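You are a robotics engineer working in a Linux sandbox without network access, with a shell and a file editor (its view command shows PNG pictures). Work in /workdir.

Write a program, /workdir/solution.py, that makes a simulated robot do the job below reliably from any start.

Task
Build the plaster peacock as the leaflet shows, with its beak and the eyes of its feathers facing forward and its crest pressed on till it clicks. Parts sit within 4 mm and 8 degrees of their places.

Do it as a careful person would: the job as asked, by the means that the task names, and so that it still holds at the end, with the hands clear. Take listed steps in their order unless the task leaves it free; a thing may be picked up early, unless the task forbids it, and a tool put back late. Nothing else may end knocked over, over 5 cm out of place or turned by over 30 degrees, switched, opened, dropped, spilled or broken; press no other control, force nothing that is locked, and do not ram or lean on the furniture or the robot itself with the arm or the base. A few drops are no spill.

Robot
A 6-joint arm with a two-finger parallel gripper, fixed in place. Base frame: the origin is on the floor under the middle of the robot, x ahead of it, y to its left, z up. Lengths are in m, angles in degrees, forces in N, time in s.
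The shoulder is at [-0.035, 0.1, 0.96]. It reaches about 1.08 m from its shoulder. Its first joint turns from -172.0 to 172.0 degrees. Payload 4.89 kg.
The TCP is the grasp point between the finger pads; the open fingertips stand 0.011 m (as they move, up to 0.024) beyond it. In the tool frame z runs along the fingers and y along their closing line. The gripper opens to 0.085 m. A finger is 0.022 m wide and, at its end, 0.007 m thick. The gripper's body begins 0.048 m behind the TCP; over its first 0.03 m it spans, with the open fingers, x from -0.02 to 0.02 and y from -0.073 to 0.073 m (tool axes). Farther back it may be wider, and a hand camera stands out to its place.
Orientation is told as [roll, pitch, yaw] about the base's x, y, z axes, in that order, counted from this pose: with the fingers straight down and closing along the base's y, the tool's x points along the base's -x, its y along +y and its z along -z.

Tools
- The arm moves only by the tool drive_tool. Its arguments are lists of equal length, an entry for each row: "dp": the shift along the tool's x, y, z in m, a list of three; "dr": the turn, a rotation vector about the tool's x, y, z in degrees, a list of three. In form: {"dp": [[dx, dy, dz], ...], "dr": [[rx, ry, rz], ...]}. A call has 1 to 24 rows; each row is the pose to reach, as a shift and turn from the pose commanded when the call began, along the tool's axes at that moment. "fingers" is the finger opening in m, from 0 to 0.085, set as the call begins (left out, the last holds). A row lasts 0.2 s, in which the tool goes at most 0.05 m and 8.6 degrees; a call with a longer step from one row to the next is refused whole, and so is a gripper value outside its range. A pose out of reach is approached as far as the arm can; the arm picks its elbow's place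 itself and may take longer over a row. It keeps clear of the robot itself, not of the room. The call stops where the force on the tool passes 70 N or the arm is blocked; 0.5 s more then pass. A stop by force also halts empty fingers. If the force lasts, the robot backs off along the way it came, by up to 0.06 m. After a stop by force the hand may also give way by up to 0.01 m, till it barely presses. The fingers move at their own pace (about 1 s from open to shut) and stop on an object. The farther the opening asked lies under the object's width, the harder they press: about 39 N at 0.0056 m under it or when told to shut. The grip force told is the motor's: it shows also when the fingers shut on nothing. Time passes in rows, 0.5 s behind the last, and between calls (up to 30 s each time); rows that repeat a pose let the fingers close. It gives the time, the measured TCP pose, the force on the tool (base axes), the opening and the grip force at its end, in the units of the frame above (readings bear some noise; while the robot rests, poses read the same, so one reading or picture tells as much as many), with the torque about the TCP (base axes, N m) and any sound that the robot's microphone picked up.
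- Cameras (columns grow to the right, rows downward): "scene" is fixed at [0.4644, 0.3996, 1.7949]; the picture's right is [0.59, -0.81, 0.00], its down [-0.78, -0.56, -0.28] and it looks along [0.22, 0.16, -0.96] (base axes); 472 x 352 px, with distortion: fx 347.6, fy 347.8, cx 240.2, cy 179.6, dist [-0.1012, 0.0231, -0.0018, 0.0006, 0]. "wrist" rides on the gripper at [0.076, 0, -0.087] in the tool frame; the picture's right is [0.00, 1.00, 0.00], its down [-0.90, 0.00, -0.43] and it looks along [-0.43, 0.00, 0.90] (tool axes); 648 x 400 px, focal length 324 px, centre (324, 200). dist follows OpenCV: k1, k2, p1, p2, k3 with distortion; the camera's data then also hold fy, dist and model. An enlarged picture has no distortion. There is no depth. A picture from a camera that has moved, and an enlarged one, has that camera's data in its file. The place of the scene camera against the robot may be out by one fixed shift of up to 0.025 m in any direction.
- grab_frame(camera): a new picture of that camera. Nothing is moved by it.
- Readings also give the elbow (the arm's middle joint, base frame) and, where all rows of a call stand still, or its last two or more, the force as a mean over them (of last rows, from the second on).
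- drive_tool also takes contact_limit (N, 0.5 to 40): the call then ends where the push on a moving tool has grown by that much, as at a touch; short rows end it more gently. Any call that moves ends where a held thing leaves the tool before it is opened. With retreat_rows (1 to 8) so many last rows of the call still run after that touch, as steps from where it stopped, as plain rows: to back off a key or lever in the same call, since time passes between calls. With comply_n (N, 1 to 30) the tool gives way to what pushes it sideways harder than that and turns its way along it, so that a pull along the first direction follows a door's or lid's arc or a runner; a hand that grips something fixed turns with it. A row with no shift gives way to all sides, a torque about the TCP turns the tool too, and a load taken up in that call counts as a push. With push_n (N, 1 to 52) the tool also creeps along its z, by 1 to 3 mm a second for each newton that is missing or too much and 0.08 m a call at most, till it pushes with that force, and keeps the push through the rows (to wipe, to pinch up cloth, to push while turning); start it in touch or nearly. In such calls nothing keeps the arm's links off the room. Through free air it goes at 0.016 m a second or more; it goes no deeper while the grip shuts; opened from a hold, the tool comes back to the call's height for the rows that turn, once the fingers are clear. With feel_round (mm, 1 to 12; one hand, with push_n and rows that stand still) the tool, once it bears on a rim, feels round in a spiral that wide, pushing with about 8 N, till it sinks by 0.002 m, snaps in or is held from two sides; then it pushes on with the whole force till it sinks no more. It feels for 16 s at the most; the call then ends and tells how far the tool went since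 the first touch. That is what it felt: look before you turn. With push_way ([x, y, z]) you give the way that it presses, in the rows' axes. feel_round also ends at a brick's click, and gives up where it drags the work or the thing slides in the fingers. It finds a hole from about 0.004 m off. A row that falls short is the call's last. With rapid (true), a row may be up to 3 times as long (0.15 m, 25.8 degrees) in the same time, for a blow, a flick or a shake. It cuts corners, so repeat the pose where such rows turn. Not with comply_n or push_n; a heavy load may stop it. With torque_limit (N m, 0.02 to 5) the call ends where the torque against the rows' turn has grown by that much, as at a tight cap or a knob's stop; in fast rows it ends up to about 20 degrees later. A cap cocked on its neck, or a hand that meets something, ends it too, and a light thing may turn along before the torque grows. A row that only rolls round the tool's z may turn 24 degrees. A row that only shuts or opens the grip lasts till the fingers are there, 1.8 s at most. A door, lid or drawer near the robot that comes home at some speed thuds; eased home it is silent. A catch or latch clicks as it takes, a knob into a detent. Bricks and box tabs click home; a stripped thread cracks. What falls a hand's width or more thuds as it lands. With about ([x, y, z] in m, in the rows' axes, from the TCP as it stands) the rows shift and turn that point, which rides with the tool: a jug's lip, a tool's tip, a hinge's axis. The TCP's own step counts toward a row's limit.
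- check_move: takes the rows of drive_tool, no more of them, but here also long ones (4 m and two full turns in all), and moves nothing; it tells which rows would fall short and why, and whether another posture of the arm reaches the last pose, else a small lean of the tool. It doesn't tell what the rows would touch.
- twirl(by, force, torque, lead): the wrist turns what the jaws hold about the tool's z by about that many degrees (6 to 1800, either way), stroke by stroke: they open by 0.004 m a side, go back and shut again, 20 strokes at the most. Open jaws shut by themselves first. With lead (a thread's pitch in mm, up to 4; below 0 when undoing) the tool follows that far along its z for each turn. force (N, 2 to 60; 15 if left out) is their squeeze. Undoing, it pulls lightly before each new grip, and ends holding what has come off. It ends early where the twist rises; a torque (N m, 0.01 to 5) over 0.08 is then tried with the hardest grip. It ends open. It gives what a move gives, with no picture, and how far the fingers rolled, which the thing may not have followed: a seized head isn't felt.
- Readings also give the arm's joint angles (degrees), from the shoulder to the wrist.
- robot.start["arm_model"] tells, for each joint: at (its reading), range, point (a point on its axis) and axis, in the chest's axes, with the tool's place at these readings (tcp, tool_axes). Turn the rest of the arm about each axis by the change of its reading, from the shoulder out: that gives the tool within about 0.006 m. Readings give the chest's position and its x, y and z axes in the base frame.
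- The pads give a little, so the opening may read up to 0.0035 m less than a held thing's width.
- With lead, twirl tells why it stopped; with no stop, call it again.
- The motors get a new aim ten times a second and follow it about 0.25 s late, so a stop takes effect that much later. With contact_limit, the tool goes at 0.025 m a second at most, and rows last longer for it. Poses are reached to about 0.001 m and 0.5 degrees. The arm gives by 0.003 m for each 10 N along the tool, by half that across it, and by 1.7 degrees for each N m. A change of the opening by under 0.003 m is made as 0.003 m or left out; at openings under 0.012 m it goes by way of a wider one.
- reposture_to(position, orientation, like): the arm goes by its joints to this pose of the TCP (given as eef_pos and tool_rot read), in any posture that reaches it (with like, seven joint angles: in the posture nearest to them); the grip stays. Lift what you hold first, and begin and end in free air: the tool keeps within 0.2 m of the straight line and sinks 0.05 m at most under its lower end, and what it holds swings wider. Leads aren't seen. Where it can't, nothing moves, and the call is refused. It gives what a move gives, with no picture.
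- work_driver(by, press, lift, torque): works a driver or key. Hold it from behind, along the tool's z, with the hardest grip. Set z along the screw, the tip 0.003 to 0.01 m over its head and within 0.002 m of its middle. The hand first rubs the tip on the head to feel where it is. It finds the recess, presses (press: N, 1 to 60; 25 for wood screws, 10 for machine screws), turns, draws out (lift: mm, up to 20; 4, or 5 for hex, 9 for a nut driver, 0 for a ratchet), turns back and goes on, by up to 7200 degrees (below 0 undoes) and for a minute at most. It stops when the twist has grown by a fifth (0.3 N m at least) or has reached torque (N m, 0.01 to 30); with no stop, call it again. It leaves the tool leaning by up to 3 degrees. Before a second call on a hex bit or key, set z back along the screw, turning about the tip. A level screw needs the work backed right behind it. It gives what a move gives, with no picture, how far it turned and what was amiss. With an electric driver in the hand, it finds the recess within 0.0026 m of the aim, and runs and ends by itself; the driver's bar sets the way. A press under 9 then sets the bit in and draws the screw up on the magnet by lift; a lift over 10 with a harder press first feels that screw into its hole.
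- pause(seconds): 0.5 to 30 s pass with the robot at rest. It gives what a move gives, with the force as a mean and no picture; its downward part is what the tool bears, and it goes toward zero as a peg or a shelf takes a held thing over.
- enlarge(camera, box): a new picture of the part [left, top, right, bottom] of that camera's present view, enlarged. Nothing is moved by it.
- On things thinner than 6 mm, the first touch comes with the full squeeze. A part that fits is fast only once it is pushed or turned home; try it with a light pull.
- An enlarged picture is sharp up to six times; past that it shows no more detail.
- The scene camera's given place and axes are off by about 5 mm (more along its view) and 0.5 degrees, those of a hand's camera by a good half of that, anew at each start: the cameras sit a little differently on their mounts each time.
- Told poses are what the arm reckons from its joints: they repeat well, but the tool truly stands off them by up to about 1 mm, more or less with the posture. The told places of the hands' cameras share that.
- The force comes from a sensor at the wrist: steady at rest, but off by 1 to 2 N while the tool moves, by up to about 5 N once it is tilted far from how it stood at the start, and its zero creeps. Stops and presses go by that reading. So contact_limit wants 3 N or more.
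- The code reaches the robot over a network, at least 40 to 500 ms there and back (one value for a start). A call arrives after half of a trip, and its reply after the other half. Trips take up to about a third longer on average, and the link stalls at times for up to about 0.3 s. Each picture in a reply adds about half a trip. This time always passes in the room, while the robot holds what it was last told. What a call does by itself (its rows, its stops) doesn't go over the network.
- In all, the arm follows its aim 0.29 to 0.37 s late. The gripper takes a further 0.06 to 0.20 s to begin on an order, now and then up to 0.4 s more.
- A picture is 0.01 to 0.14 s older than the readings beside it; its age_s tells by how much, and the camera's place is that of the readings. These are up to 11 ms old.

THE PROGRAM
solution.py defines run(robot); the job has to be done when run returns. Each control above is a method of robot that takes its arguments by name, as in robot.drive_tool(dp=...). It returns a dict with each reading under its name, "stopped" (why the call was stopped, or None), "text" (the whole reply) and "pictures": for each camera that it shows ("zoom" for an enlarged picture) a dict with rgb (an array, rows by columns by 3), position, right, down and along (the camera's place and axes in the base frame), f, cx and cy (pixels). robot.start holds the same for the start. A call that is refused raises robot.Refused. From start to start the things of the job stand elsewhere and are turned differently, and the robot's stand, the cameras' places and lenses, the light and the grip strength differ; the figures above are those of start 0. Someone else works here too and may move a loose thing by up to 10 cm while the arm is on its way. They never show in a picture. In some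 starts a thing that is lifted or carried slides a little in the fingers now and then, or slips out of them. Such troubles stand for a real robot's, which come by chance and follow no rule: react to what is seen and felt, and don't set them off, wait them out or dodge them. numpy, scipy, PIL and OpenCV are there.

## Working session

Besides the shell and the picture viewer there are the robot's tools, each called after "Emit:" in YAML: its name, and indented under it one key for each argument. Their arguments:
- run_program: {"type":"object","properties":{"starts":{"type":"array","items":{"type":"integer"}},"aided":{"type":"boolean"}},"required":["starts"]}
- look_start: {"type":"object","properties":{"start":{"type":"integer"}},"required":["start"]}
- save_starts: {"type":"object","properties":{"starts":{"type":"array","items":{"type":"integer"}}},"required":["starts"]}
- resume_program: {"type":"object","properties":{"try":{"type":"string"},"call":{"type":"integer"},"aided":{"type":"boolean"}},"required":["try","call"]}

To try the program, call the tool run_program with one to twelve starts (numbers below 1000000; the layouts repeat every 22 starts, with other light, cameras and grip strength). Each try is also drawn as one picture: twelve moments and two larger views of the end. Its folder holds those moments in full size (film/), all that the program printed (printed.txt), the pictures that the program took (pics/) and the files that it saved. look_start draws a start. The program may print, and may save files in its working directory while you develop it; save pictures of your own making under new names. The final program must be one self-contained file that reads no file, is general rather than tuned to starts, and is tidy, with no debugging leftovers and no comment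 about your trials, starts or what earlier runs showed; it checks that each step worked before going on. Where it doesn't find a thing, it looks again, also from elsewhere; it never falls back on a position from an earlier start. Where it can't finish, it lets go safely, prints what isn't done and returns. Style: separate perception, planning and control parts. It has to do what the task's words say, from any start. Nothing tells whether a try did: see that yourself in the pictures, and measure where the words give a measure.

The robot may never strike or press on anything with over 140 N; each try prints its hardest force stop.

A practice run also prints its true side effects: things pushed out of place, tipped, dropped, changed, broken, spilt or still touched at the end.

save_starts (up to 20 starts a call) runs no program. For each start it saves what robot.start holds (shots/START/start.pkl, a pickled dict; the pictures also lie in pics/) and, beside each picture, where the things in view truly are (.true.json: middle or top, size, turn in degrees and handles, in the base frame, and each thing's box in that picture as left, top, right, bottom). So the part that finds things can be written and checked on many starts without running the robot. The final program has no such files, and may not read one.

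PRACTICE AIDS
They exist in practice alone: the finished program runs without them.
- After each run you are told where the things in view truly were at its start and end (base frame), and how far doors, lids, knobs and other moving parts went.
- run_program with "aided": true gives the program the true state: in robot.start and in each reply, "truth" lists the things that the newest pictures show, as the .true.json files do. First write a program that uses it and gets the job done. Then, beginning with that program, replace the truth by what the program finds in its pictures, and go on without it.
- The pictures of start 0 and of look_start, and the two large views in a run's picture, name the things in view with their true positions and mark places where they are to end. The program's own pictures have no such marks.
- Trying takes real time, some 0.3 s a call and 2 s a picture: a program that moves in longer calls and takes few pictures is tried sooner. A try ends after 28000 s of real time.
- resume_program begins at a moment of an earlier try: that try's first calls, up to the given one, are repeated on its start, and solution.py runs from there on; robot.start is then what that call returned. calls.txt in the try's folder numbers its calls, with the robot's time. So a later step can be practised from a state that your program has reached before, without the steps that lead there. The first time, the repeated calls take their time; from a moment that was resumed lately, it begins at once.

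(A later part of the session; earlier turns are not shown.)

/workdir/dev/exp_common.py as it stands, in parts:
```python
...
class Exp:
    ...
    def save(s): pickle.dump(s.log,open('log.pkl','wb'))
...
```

Emit:
run_program:
  starts: [1045,1046,1047,1049,1050,1051,1052,1053,1054,1055]
  aided: false

```text
start 1045: the program ran to its end; ended at 903 s after 414 calls; force stops 0; side effects: none; picture: runs/061_start1045/film.png
truly, at the start (base frame, m): peacock plinth middle [0.491, 0.521, 0.788], turned 52.0 degrees; peacock body middle [0.678, 0.594, 0.761], turned -100.0 degrees; peacock neck middle [0.803, 0.444, 0.784], turned -161.0 degrees; green tail feather middle [0.363, 0.739, 0.81], turned -28.0 degrees; yellow tail feather middle [0.729, 0.323, 0.81], turned -42.0 degrees; pink tail feather middle [0.257, 0.795, 0.81], turned -28.0 degrees; purple tail feather middle [0.773, 0.283, 0.81], turned -42.0 degrees; pink tail feather middle [0.684, 0.363, 0.81], turned -42.0 degrees; yellow tail feather middle [0.416, 0.712, 0.81], turned -28.0 degrees; green tail feather middle [0.31, 0.767, 0.81], turned -28.0 degrees; peacock crest middle [0.587, 0.433, 0.749], turned -129.0 degrees; drying block middle [0.706, 0.343, 0.755], turned -42.0 degrees
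truly, at the end (base frame, m): peacock plinth middle [0.488, 0.565, 0.788], turned -3.0 degrees; peacock body middle [0.487, 0.554, 0.784], turned -3.0 degrees; peacock neck middle [0.485, 0.537, 0.832], turned -6.0 degrees; green tail feather middle [0.404, 0.612, 0.821], turned -3.0 degrees; yellow tail feather middle [0.555, 0.603, 0.848], turned -3.0 degrees; pink tail feather middle [0.526, 0.605, 0.866], turned -3.0 degrees; purple tail feather middle [0.491, 0.607, 0.872], turned -4.0 degrees; pink tail feather middle [0.455, 0.609, 0.866], turned -3.0 degrees; yellow tail feather middle [0.425, 0.61, 0.848], turned -3.0 degrees; green tail feather middle [0.577, 0.602, 0.821], turned -3.0 degrees; peacock crest middle [0.486, 0.543, 0.879], turned 6.0 degrees
Trouble: the plinth is not where it was.
The peacock is built.

start 1046: the program ran to its end; ended at 1065 s after 460 calls; force stops 0; side effects: none; picture: runs/061_start1046/film.png
truly, at the start (base frame, m): peacock plinth middle [0.543, 0.687, 0.788], turned 12.0 degrees; peacock body middle [0.45, 0.893, 0.761], turned 28.0 degrees; peacock neck middle [0.817, 0.494, 0.784], turned -109.0 degrees; green tail feather middle [0.3, 0.828, 0.81], turned -24.0 degrees; yellow tail feather middle [0.742, 0.455, 0.81], turned -46.0 degrees; pink tail feather middle [0.191, 0.878, 0.81], turned -24.0 degrees; purple tail feather middle [0.784, 0.412, 0.81], turned -46.0 degrees; pink tail feather middle [0.7, 0.498, 0.81], turned -46.0 degrees; yellow tail feather middle [0.355, 0.803, 0.81], turned -24.0 degrees; green tail feather middle [0.246, 0.853, 0.81], turned -24.0 degrees; peacock crest middle [0.443, 0.549, 0.749], turned -1.0 degrees
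truly, at the end (base frame, m): peacock plinth middle [0.535, 0.645, 0.788], turned -35.0 degrees; peacock body middle [0.528, 0.635, 0.784], turned -35.0 degrees; peacock neck middle [0.518, 0.621, 0.832], turned -36.0 degrees; green tail feather middle [0.487, 0.728, 0.821], turned -35.0 degrees; yellow tail feather middle [0.505, 0.716, 0.848], turned -35.0 degrees; pink tail feather middle [0.588, 0.659, 0.866], turned -35.0 degrees; purple tail feather middle [0.558, 0.679, 0.872], turned -35.0 degrees; pink tail feather middle [0.529, 0.7, 0.866], turned -35.0 degrees; yellow tail feather middle [0.612, 0.642, 0.848], turned -35.0 degrees; green tail feather middle [0.63, 0.63, 0.821], turned -35.0 degrees; peacock crest middle [0.521, 0.626, 0.879], turned 144.0 degrees
Trouble: the plinth is not where it was.
The peacock is built.

start 1047: the program ran to its end; ended at 792 s after 396 calls; force stops 0; side effects: none; picture: runs/061_start1047/film.png
truly, at the start (base frame, m): peacock plinth middle [0.504, 0.593, 0.788], turned 53.0 degrees; peacock body middle [0.245, 0.672, 0.761], turned 18.0 degrees; peacock neck middle [0.75, 0.269, 0.784], turned -110.0 degrees; green tail feather middle [0.328, 0.76, 0.81], turned -66.0 degrees; yellow tail feather middle [0.672, 0.394, 0.81], turned -21.0 degrees; pink tail feather middle [0.279, 0.87, 0.81], turned -66.0 degrees; purple tail feather middle [0.728, 0.373, 0.81], turned -21.0 degrees; pink tail feather middle [0.616, 0.416, 0.81], turned -21.0 degrees; yellow tail feather middle [0.352, 0.705, 0.81], turned -66.0 degrees; green tail feather middle [0.304, 0.815, 0.81], turned -66.0 degrees; peacock crest middle [0.902, 0.508, 0.749], turned 162.0 degrees
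truly, at the end (base frame, m): peacock plinth middle [0.459, 0.549, 0.788], turned 84.0 degrees; peacock body middle [0.471, 0.548, 0.784], turned 84.0 degrees; peacock neck middle [0.488, 0.546, 0.832], turned 84.0 degrees; green tail feather middle [0.428, 0.639, 0.821], turned 84.0 degrees; yellow tail feather middle [0.425, 0.618, 0.848], turned 84.0 degrees; pink tail feather middle [0.414, 0.518, 0.866], turned 84.0 degrees; purple tail feather middle [0.417, 0.554, 0.872], turned 84.0 degrees; pink tail feather middle [0.422, 0.589, 0.866], turned 84.0 degrees; yellow tail feather middle [0.41, 0.489, 0.848], turned 84.0 degrees; green tail feather middle [0.408, 0.468, 0.821], turned 84.0 degrees; peacock crest middle [0.482, 0.547, 0.879], turned 110.0 degrees
The peacock is built.

start 1049: the program ran to its end; ended at 926 s after 386 calls; force stops 0; side effects: none; picture: runs/061_start1049/film.png
truly, at the start (base frame, m): peacock plinth middle [0.519, 0.585, 0.788], turned 70.0 degrees; peacock body middle [0.612, 0.397, 0.761], turned -13.0 degrees; peacock neck middle [0.562, 0.32, 0.784], turned -84.0 degrees; green tail feather middle [0.277, 0.698, 0.81], turned -78.0 degrees; yellow tail feather middle [0.754, 0.416, 0.81], turned -40.0 degrees; pink tail feather middle [0.252, 0.815, 0.81], turned -78.0 degrees; purple tail feather middle [0.8, 0.377, 0.81], turned -40.0 degrees; pink tail feather middle [0.707, 0.454, 0.81], turned -40.0 degrees; yellow tail feather middle [0.29, 0.639, 0.81], turned -78.0 degrees; green tail feather middle [0.264, 0.756, 0.81], turned -78.0 degrees; peacock crest middle [0.632, 0.265, 0.749], turned -85.0 degrees
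truly, at the end (base frame, m): peacock plinth middle [0.491, 0.555, 0.788], turned 90.0 degrees; peacock body middle [0.502, 0.556, 0.784], turned 92.0 degrees; peacock neck middle [0.52, 0.556, 0.832], turned 92.0 degrees; green tail feather middle [0.448, 0.641, 0.821], turned 90.0 degrees; yellow tail feather middle [0.449, 0.49, 0.848], turned 90.0 degrees; pink tail feather middle [0.449, 0.519, 0.866], turned 90.0 degrees; purple tail feather middle [0.449, 0.556, 0.872], turned 90.0 degrees; pink tail feather middle [0.449, 0.591, 0.866], turned 90.0 degrees; yellow tail feather middle [0.448, 0.62, 0.848], turned 90.0 degrees; green tail feather middle [0.449, 0.469, 0.821], turned 90.0 degrees; peacock crest middle [0.514, 0.556, 0.879], turned 7.0 degrees
The peacock is built.

start 1050: the program ran to its end; ended at 879 s after 395 calls; force stops 0; side effects: none; picture: runs/061_start1050/film.png
truly, at the start (base frame, m): peacock plinth middle [0.541, 0.62, 0.788], turned 55.0 degrees; peacock body middle [0.253, 0.725, 0.761], turned -165.0 degrees; peacock neck middle [0.828, 0.453, 0.784], turned 36.0 degrees; green tail feather middle [0.373, 0.788, 0.81], turned -32.0 degrees; yellow tail feather middle [0.762, 0.374, 0.81], turned -28.0 degrees; pink tail feather middle [0.271, 0.851, 0.81], turned -32.0 degrees; purple tail feather middle [0.815, 0.346, 0.81], turned -28.0 degrees; pink tail feather middle [0.709, 0.402, 0.81], turned -28.0 degrees; yellow tail feather middle [0.424, 0.757, 0.81], turned -32.0 degrees; green tail feather middle [0.322, 0.82, 0.81], turned -32.0 degrees; peacock crest middle [0.512, 0.413, 0.749], turned -75.0 degrees
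truly, at the end (base frame, m): peacock plinth middle [0.512, 0.561, 0.788], turned 95.0 degrees; peacock body middle [0.523, 0.562, 0.784], turned 96.0 degrees; peacock neck middle [0.54, 0.564, 0.832], turned 96.0 degrees; green tail feather middle [0.477, 0.471, 0.821], turned 95.0 degrees; yellow tail feather middle [0.463, 0.622, 0.848], turned 95.0 degrees; pink tail feather middle [0.473, 0.521, 0.866], turned 95.0 degrees; purple tail feather middle [0.47, 0.557, 0.872], turned 95.0 degrees; pink tail feather middle [0.467, 0.593, 0.866], turned 95.0 degrees; yellow tail feather middle [0.476, 0.492, 0.848], turned 95.0 degrees; green tail feather middle [0.462, 0.643, 0.821], turned 95.0 degrees; peacock crest middle [0.534, 0.564, 0.879], turned 140.0 degrees
The peacock is built.

start 1051: the program ran to its end; ended at 728 s after 395 calls; force stops 0; side effects: none; picture: runs/061_start1051/film.png
truly, at the start (base frame, m): peacock plinth middle [0.555, 0.551, 0.788], turned 33.0 degrees; peacock body middle [0.285, 0.698, 0.761], turned 30.0 degrees; peacock neck middle [0.75, 0.522, 0.784], turned -69.0 degrees; green tail feather middle [0.406, 0.788, 0.81], turned -49.0 degrees; yellow tail feather middle [0.737, 0.344, 0.81], turned -64.0 degrees; pink tail feather middle [0.327, 0.879, 0.81], turned -49.0 degrees; purple tail feather middle [0.763, 0.29, 0.81], turned -64.0 degrees; pink tail feather middle [0.711, 0.398, 0.81], turned -64.0 degrees; yellow tail feather middle [0.445, 0.743, 0.81], turned -49.0 degrees; green tail feather middle [0.367, 0.834, 0.81], turned -49.0 degrees; peacock crest middle [0.622, 0.317, 0.749], turned 168.0 degrees
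truly, at the end (base frame, m): peacock plinth middle [0.534, 0.52, 0.788], turned -8.0 degrees; peacock body middle [0.533, 0.509, 0.784], turned -8.0 degrees; peacock neck middle [0.53, 0.492, 0.832], turned -8.0 degrees; green tail feather middle [0.625, 0.549, 0.821], turned -8.0 degrees; yellow tail feather middle [0.604, 0.552, 0.848], turned -8.0 degrees; pink tail feather middle [0.575, 0.557, 0.866], turned -8.0 degrees; purple tail feather middle [0.54, 0.561, 0.872], turned -8.0 degrees; pink tail feather middle [0.504, 0.567, 0.866], turned -8.0 degrees; yellow tail feather middle [0.475, 0.57, 0.848], turned -8.0 degrees; green tail feather middle [0.454, 0.572, 0.821], turned -8.0 degrees; peacock crest middle [0.531, 0.498, 0.879], turned -20.0 degrees
The peacock is built.

start 1052: the program ran to its end; ended at 1077 s after 500 calls; force stops 0; side effects: none; picture: runs/061_start1052/film.png
truly, at the start (base frame, m): peacock plinth middle [0.565, 0.684, 0.788], turned -44.0 degrees; peacock body middle [0.378, 0.625, 0.761], turned 76.0 degrees; peacock neck middle [0.497, 0.537, 0.784], turned -110.0 degrees; green tail feather middle [0.332, 0.794, 0.81], turned -44.0 degrees; yellow tail feather middle [0.802, 0.537, 0.81], turned -14.0 degrees; pink tail feather middle [0.246, 0.878, 0.81], turned -44.0 degrees; purple tail feather middle [0.86, 0.522, 0.81], turned -14.0 degrees; pink tail feather middle [0.744, 0.552, 0.81], turned -14.0 degrees; yellow tail feather middle [0.375, 0.752, 0.81], turned -44.0 degrees; green tail feather middle [0.289, 0.836, 0.81], turned -44.0 degrees; peacock crest middle [0.588, 0.416, 0.749], turned -18.0 degrees
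truly, at the end (base frame, m): peacock plinth middle [0.492, 0.64, 0.788], turned 175.0 degrees; peacock body middle [0.493, 0.651, 0.784], turned 176.0 degrees; peacock neck middle [0.494, 0.668, 0.832], turned 176.0 degrees; green tail feather middle [0.403, 0.606, 0.821], turned 175.0 degrees; yellow tail feather middle [0.554, 0.593, 0.848], turned 175.0 degrees; pink tail feather middle [0.525, 0.595, 0.866], turned 175.0 degrees; purple tail feather middle [0.488, 0.598, 0.872], turned 174.0 degrees; pink tail feather middle [0.453, 0.602, 0.866], turned 175.0 degrees; yellow tail feather middle [0.424, 0.604, 0.848], turned 175.0 degrees; green tail feather middle [0.575, 0.591, 0.821], turned 175.0 degrees; peacock crest middle [0.493, 0.662, 0.879], turned -21.0 degrees
The peacock is built.

start 1053: the program ran to its end; ended at 868 s after 415 calls; force stops 0; side effects: none; picture: runs/061_start1053/film.png
truly, at the start (base frame, m): peacock plinth middle [0.619, 0.511, 0.788], turned -127.0 degrees; peacock body middle [0.507, 0.368, 0.761], turned 3.0 degrees; peacock neck middle [0.393, 0.427, 0.784], turned 3.0 degrees; green tail feather middle [0.392, 0.713, 0.81], turned -62.0 degrees; yellow tail feather middle [0.735, 0.233, 0.81], turned -35.0 degrees; pink tail feather middle [0.335, 0.818, 0.81], turned -62.0 degrees; purple tail feather middle [0.785, 0.199, 0.81], turned -35.0 degrees; pink tail feather middle [0.686, 0.268, 0.81], turned -35.0 degrees; yellow tail feather middle [0.42, 0.66, 0.81], turned -62.0 degrees; green tail feather middle [0.363, 0.765, 0.81], turned -62.0 degrees; peacock crest middle [0.785, 0.51, 0.749], turned -41.0 degrees; drying block middle [0.378, 0.739, 0.755], turned -62.0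 degrees
truly, at the end (base frame, m): peacock plinth middle [0.522, 0.517, 0.788], turned -166.0 degrees; peacock body middle [0.52, 0.529, 0.784], turned -167.0 degrees; peacock neck middle [0.516, 0.545, 0.832], turned -167.0 degrees; green tail feather middle [0.616, 0.498, 0.821], turned -167.0 degrees; yellow tail feather middle [0.595, 0.492, 0.848], turned -166.0 degrees; pink tail feather middle [0.497, 0.468, 0.866], turned -166.0 degrees; purple tail feather middle [0.532, 0.476, 0.872], turned -166.0 degrees; pink tail feather middle [0.567, 0.485, 0.866], turned -166.0 degrees; yellow tail feather middle [0.469, 0.461, 0.848], turned -166.0 degrees; green tail feather middle [0.448, 0.457, 0.821], turned -166.0 degrees; peacock crest middle [0.518, 0.539, 0.879], turned -177.0 degrees
Trouble: the plinth is not where it was.
The peacock is built.

start 1054: the program ran to its end; ended at 981 s after 440 calls; force stops 0; side effects: none; picture: runs/061_start1054/film.png
truly, at the start (base frame, m): peacock plinth middle [0.54, 0.655, 0.788], turned 52.0 degrees; peacock body middle [0.507, 0.849, 0.761], turned -171.0 degrees; peacock neck middle [0.505, 0.48, 0.784], turned -160.0 degrees; green tail feather middle [0.346, 0.827, 0.81], turned -26.0 degrees; yellow tail feather middle [0.761, 0.462, 0.81], turned -45.0 degrees; pink tail feather middle [0.238, 0.88, 0.81], turned -26.0 degrees; purple tail feather middle [0.803, 0.42, 0.81], turned -45.0 degrees; pink tail feather middle [0.718, 0.504, 0.81], turned -45.0 degrees; yellow tail feather middle [0.4, 0.801, 0.81], turned -26.0 degrees; green tail feather middle [0.292, 0.853, 0.81], turned -26.0 degrees; peacock crest middle [0.715, 0.37, 0.749], turned 147.0 degrees
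truly, at the end (base frame, m): peacock plinth middle [0.465, 0.614, 0.788], turned 101.0 degrees; peacock body middle [0.477, 0.616, 0.784], turned 101.0 degrees; peacock neck middle [0.494, 0.62, 0.832], turned 102.0 degrees; green tail feather middle [0.442, 0.522, 0.821], turned 101.0 degrees; yellow tail feather middle [0.437, 0.543, 0.848], turned 101.0 degrees; pink tail feather middle [0.417, 0.641, 0.866], turned 101.0 degrees; purple tail feather middle [0.424, 0.607, 0.872], turned 101.0 degrees; pink tail feather middle [0.432, 0.571, 0.866], turned 101.0 degrees; yellow tail feather middle [0.412, 0.67, 0.848], turned 101.0 degrees; green tail feather middle [0.407, 0.691, 0.821], turned 101.0 degrees; peacock crest middle [0.488, 0.618, 0.879], turned 159.0 degrees
The neck does not sit right.
The peacock is built.

start 1055: the program ran to its end; ended at 844 s after 393 calls; force stops 0; side effects: none; picture: runs/061_start1055/film.png
truly, at the start (base frame, m): peacock plinth middle [0.454, 0.628, 0.788], turned -149.0 degrees; peacock body middle [0.168, 0.762, 0.761], turned -98.0 degrees; peacock neck middle [0.75, 0.269, 0.784], turned -50.0 degrees; green tail feather middle [0.307, 0.835, 0.81], turned -32.0 degrees; yellow tail feather middle [0.717, 0.499, 0.81], turned -32.0 degrees; pink tail feather middle [0.205, 0.898, 0.81], turned -32.0 degrees; purple tail feather middle [0.768, 0.467, 0.81], turned -32.0 degrees; pink tail feather middle [0.666, 0.53, 0.81], turned -32.0 degrees; yellow tail feather middle [0.358, 0.803, 0.81], turned -32.0 degrees; green tail feather middle [0.256, 0.867, 0.81], turned -32.0 degrees; peacock crest middle [0.511, 0.399, 0.749], turned 0.0 degrees
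truly, at the end (base frame, m): peacock plinth middle [0.439, 0.614, 0.788], turned -169.0 degrees; peacock body middle [0.437, 0.625, 0.784], turned -169.0 degrees; peacock neck middle [0.434, 0.642, 0.832], turned -170.0 degrees; green tail feather middle [0.362, 0.556, 0.821], turned -169.0 degrees; yellow tail feather middle [0.511, 0.585, 0.848], turned -169.0 degrees; pink tail feather middle [0.482, 0.58, 0.866], turned -169.0 degrees; purple tail feather middle [0.447, 0.573, 0.872], turned -168.0 degrees; pink tail feather middle [0.412, 0.565, 0.866], turned -169.0 degrees; yellow tail feather middle [0.383, 0.56, 0.848], turned -169.0 degrees; green tail feather middle [0.532, 0.589, 0.821], turned -169.0 degrees; peacock crest middle [0.435, 0.636, 0.879], turned -170.0 degrees
The peacock is built.
```

```bash
cd /workdir && cmp solution.py /tmp/final_060.py && echo SAME && ls runs | tail -25 && ls runs/061_start1054 && cat runs/061_start1054/printed.txt | tail -40
```

```text
SAME
059_start454
060_start1034
060_start1035
060_start1036
060_start1037
060_start1038
060_start1039
060_start1040
060_start1041
060_start1042
060_start1043
060_start1044
060_start1048
061_start1045
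061_start1046
061_start1047
061_start1049
061_start1050
061_start1051
061_start1052
061_start1053
061_start1054
061_start1055
dry221
dry226
calls.txt
film
film.png
pics
printed.txt
solution.py
The neck does not sit right.
The peacock is built.
```

```bash
cd /workdir && cat dev/endcheck.py | head -80; for d in runs/060_* runs/061_*; do echo "== $d"; tail -6 $d/printed.txt; done
```

```text
"""Usage: python dev/endcheck.py < lines 'start | plinth x y z yaw | name x y z yaw | ...' ; nominal middles from the kit."""
import sys,re
exec(open('/workdir/solution.py').read())
def mid(k):
    p=np.vstack([q.points for q in k.pieces]); return (p.min(0)+p.max(0))/2
for line in sys.stdin:
    if not line.strip(): continue
    s,*items=[x.split() for x in line.split('|')]
    v={}
    for it in items: v.setdefault(it[0],[]).append(np.array(list(map(float,it[1:]))))
    p=v['plinth'][0]; P=standing(p[0],p[1],.74,p[3]); poses={PLINTH:P}; out=[]
    for st in STEPS:
        name=st.kind.name if st.kind.name!='feather' else st.kind.paint
        for pl in st.places:
            pose=poses[st.host]@pl; poses[st.kind]=pose
            m=moved(pose,mid(st.kind))
            o=min(v[name],key=lambda o:np.linalg.norm(o[:3]-m))
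            dy=(o[3]-p[3]+180)%360-180
            out.append(f"{name[:2]} {np.linalg.norm(o[:3]-m)*1000:.1f}"+("" if name=='crest' else f"/{abs(dy):.0f}"))
    print(s[0],'  '.join(out))
== runs/060_start1034
The peacock is built.
== runs/060_start1035
The peacock is built.
== runs/060_start1036
The peacock is built.
== runs/060_start1037
The peacock is built.
== runs/060_start1038
The peacock is built.
== runs/060_start1039
The peacock is built.
== runs/060_start1040
The peacock is built.
== runs/060_start1041
Trouble: the body has slipped out of the fingers.
Trouble: there is no way to take the neck.
The neck has been moved.
The peacock is built.
== runs/060_start1042
The peacock is built.
== runs/060_start1043
The peacock is built.
== runs/060_start1044
The peacock is built.
== runs/060_start1048
The peacock is built.
== runs/061_start1045
Trouble: the plinth is not where it was.
The peacock is built.
== runs/061_start1046
Trouble: the plinth is not where it was.
The peacock is built.
== runs/061_start1047
The peacock is built.
== runs/061_start1049
The peacock is built.
== runs/061_start1050
The peacock is built.
== runs/061_start1051
The peacock is built.
== runs/061_start1052
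The peacock is built.
== runs/061_start1053
Trouble: the plinth is not where it was.
The peacock is built.
== runs/061_start1054
The neck does not sit right.
The peacock is built.
== runs/061_start1055
The peacock is built.
```

View /workdir/runs/061_start1054/film.png

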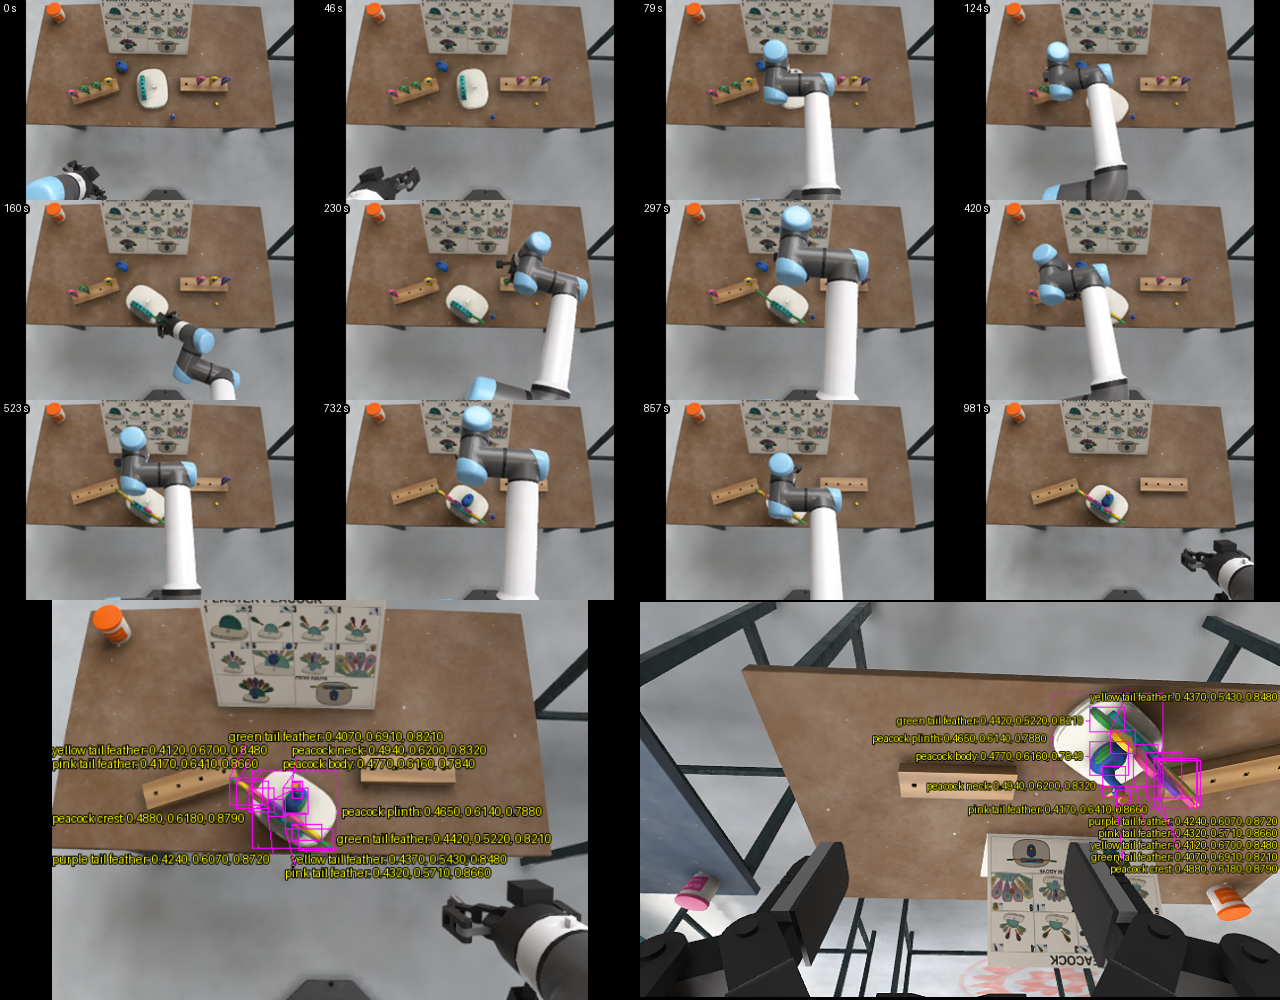

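View /workdir/runs/061_start1045/film.png

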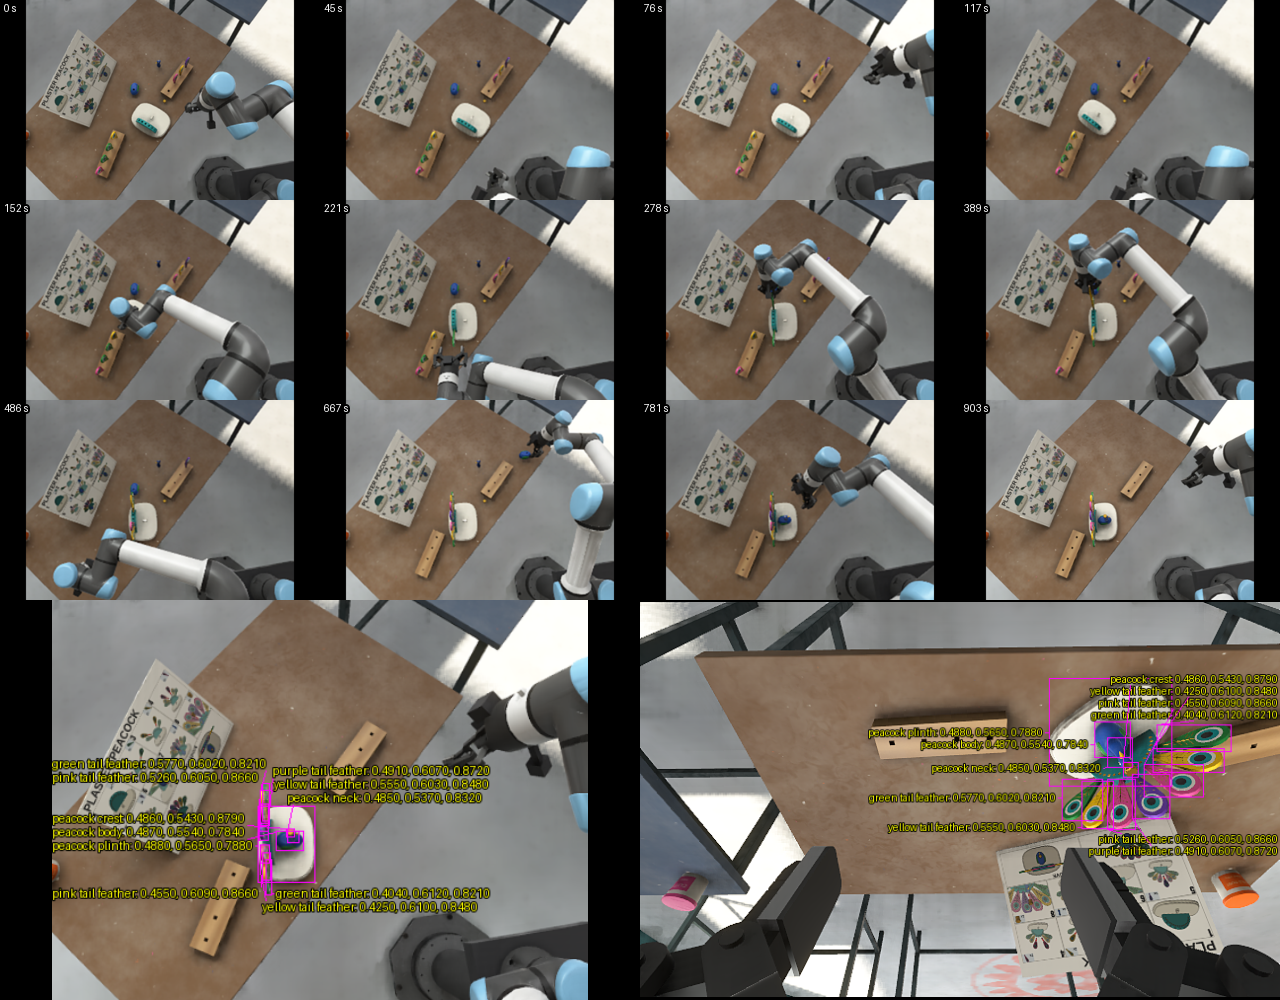

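```bash
cd /workdir && for d in runs/060_* runs/061_*; do cmp -s $d/solution.py solution.py && s=same || s=DIFF; echo "$d $s clicks=$(grep -ci click $d/calls.txt) thuds=$(grep -ci thud $d/calls.txt) calls=$(wc -l < $d/calls.txt)"; done; head -5 runs/061_start1054/calls.txt | cut -c1-250
```

```text
runs/060_start1034 same clicks=0 thuds=0 calls=358
runs/060_start1035 same clicks=0 thuds=0 calls=429
runs/060_start1036 same clicks=0 thuds=0 calls=425
runs/060_start1037 same clicks=0 thuds=0 calls=329
runs/060_start1038 same clicks=0 thuds=0 calls=375
runs/060_start1039 same clicks=0 thuds=0 calls=361
runs/060_start1040 same clicks=0 thuds=0 calls=336
runs/060_start1041 same clicks=0 thuds=0 calls=564
runs/060_start1042 same clicks=0 thuds=0 calls=408
runs/060_start1043 same clicks=0 thuds=0 calls=388
runs/060_start1044 same clicks=0 thuds=0 calls=420
runs/060_start1048 same clicks=0 thuds=0 calls=516
runs/061_start1045 same clicks=0 thuds=0 calls=414
runs/061_start1046 same clicks=0 thuds=0 calls=460
runs/061_start1047 same clicks=0 thuds=0 calls=396
runs/061_start1049 same clicks=0 thuds=0 calls=386
runs/061_start1050 same clicks=0 thuds=0 calls=395
runs/061_start1051 same clicks=0 thuds=0 calls=395
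runs/061_start1052 same clicks=0 thuds=0 calls=500
runs/061_start1053 same clicks=0 thuds=0 calls=415
runs/061_start1054 same clicks=0 thuds=0 calls=440
runs/061_start1055 same clicks=0 thuds=0 calls=393
1 4.5 s drive_tool
2 4.7 s enlarge
3 7.8 s drive_tool
4 8.0 s enlarge
5 11.1 s drive_tool
```

```bash
cd /workdir && ls runs/061_start1054/film; grep -n -i "click" solution.py; python - <<'E'
from PIL import Image
import glob
ds=sorted(glob.glob('runs/061_start*'))
for k in range(0,10,2):
    W=Image.new('RGB',(1280*3//2,800*3//2))
    for j,d in enumerate(ds[k:k+2]):
        im=Image.open(d+'/film.png').convert('RGB'); w,h=im.size
        W.paste(im.crop((0,600,1280,1000)).resize((1920,600),Image.LANCZOS),(0,600*j))
    W.save(f'/tmp/ends_{k//2}.png'); print(k//2,ds[k:k+2])
E
```

```text
00_0s.png
01_46s.png
02_79s.png
03_124s.png
04_160s.png
05_230s.png
06_297s.png
07_420s.png
08_523s.png
09_732s.png
10_857s.png
11_981s.png
1962:        self.robot, self.correction, self.gains, self.clicked = robot, np.eye(4), None, False
1970:        self.clicked |= bool(re.search("heard:.*(snap|click)", reply["text"]))
2311:        allowed = 5.5 * MM if thing.kind is CREST and not self.rig.arm.clicked else 3.5 * MM
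2381:        self.arm.clicked &= thing.kind is not CREST
2488:        """Presses the crest down with the shut fingertips, ever harder, till it clicks."""
2496:                if not rig.nose(rigid(position=down * (6 + force / 2) * MM) @ tool, MM, force) or arm.clicked:
2500:        if not arm.clicked:
2501:            raise Trouble("the crest did not click")
2562:                if not self.rig.arm.clicked:
0 ['runs/061_start1045', 'runs/061_start1046']
1 ['runs/061_start1047', 'runs/061_start1049']
2 ['runs/061_start1050', 'runs/061_start1051']
3 ['runs/061_start1052', 'runs/061_start1053']
4 ['runs/061_start1054', 'runs/061_start1055']
```

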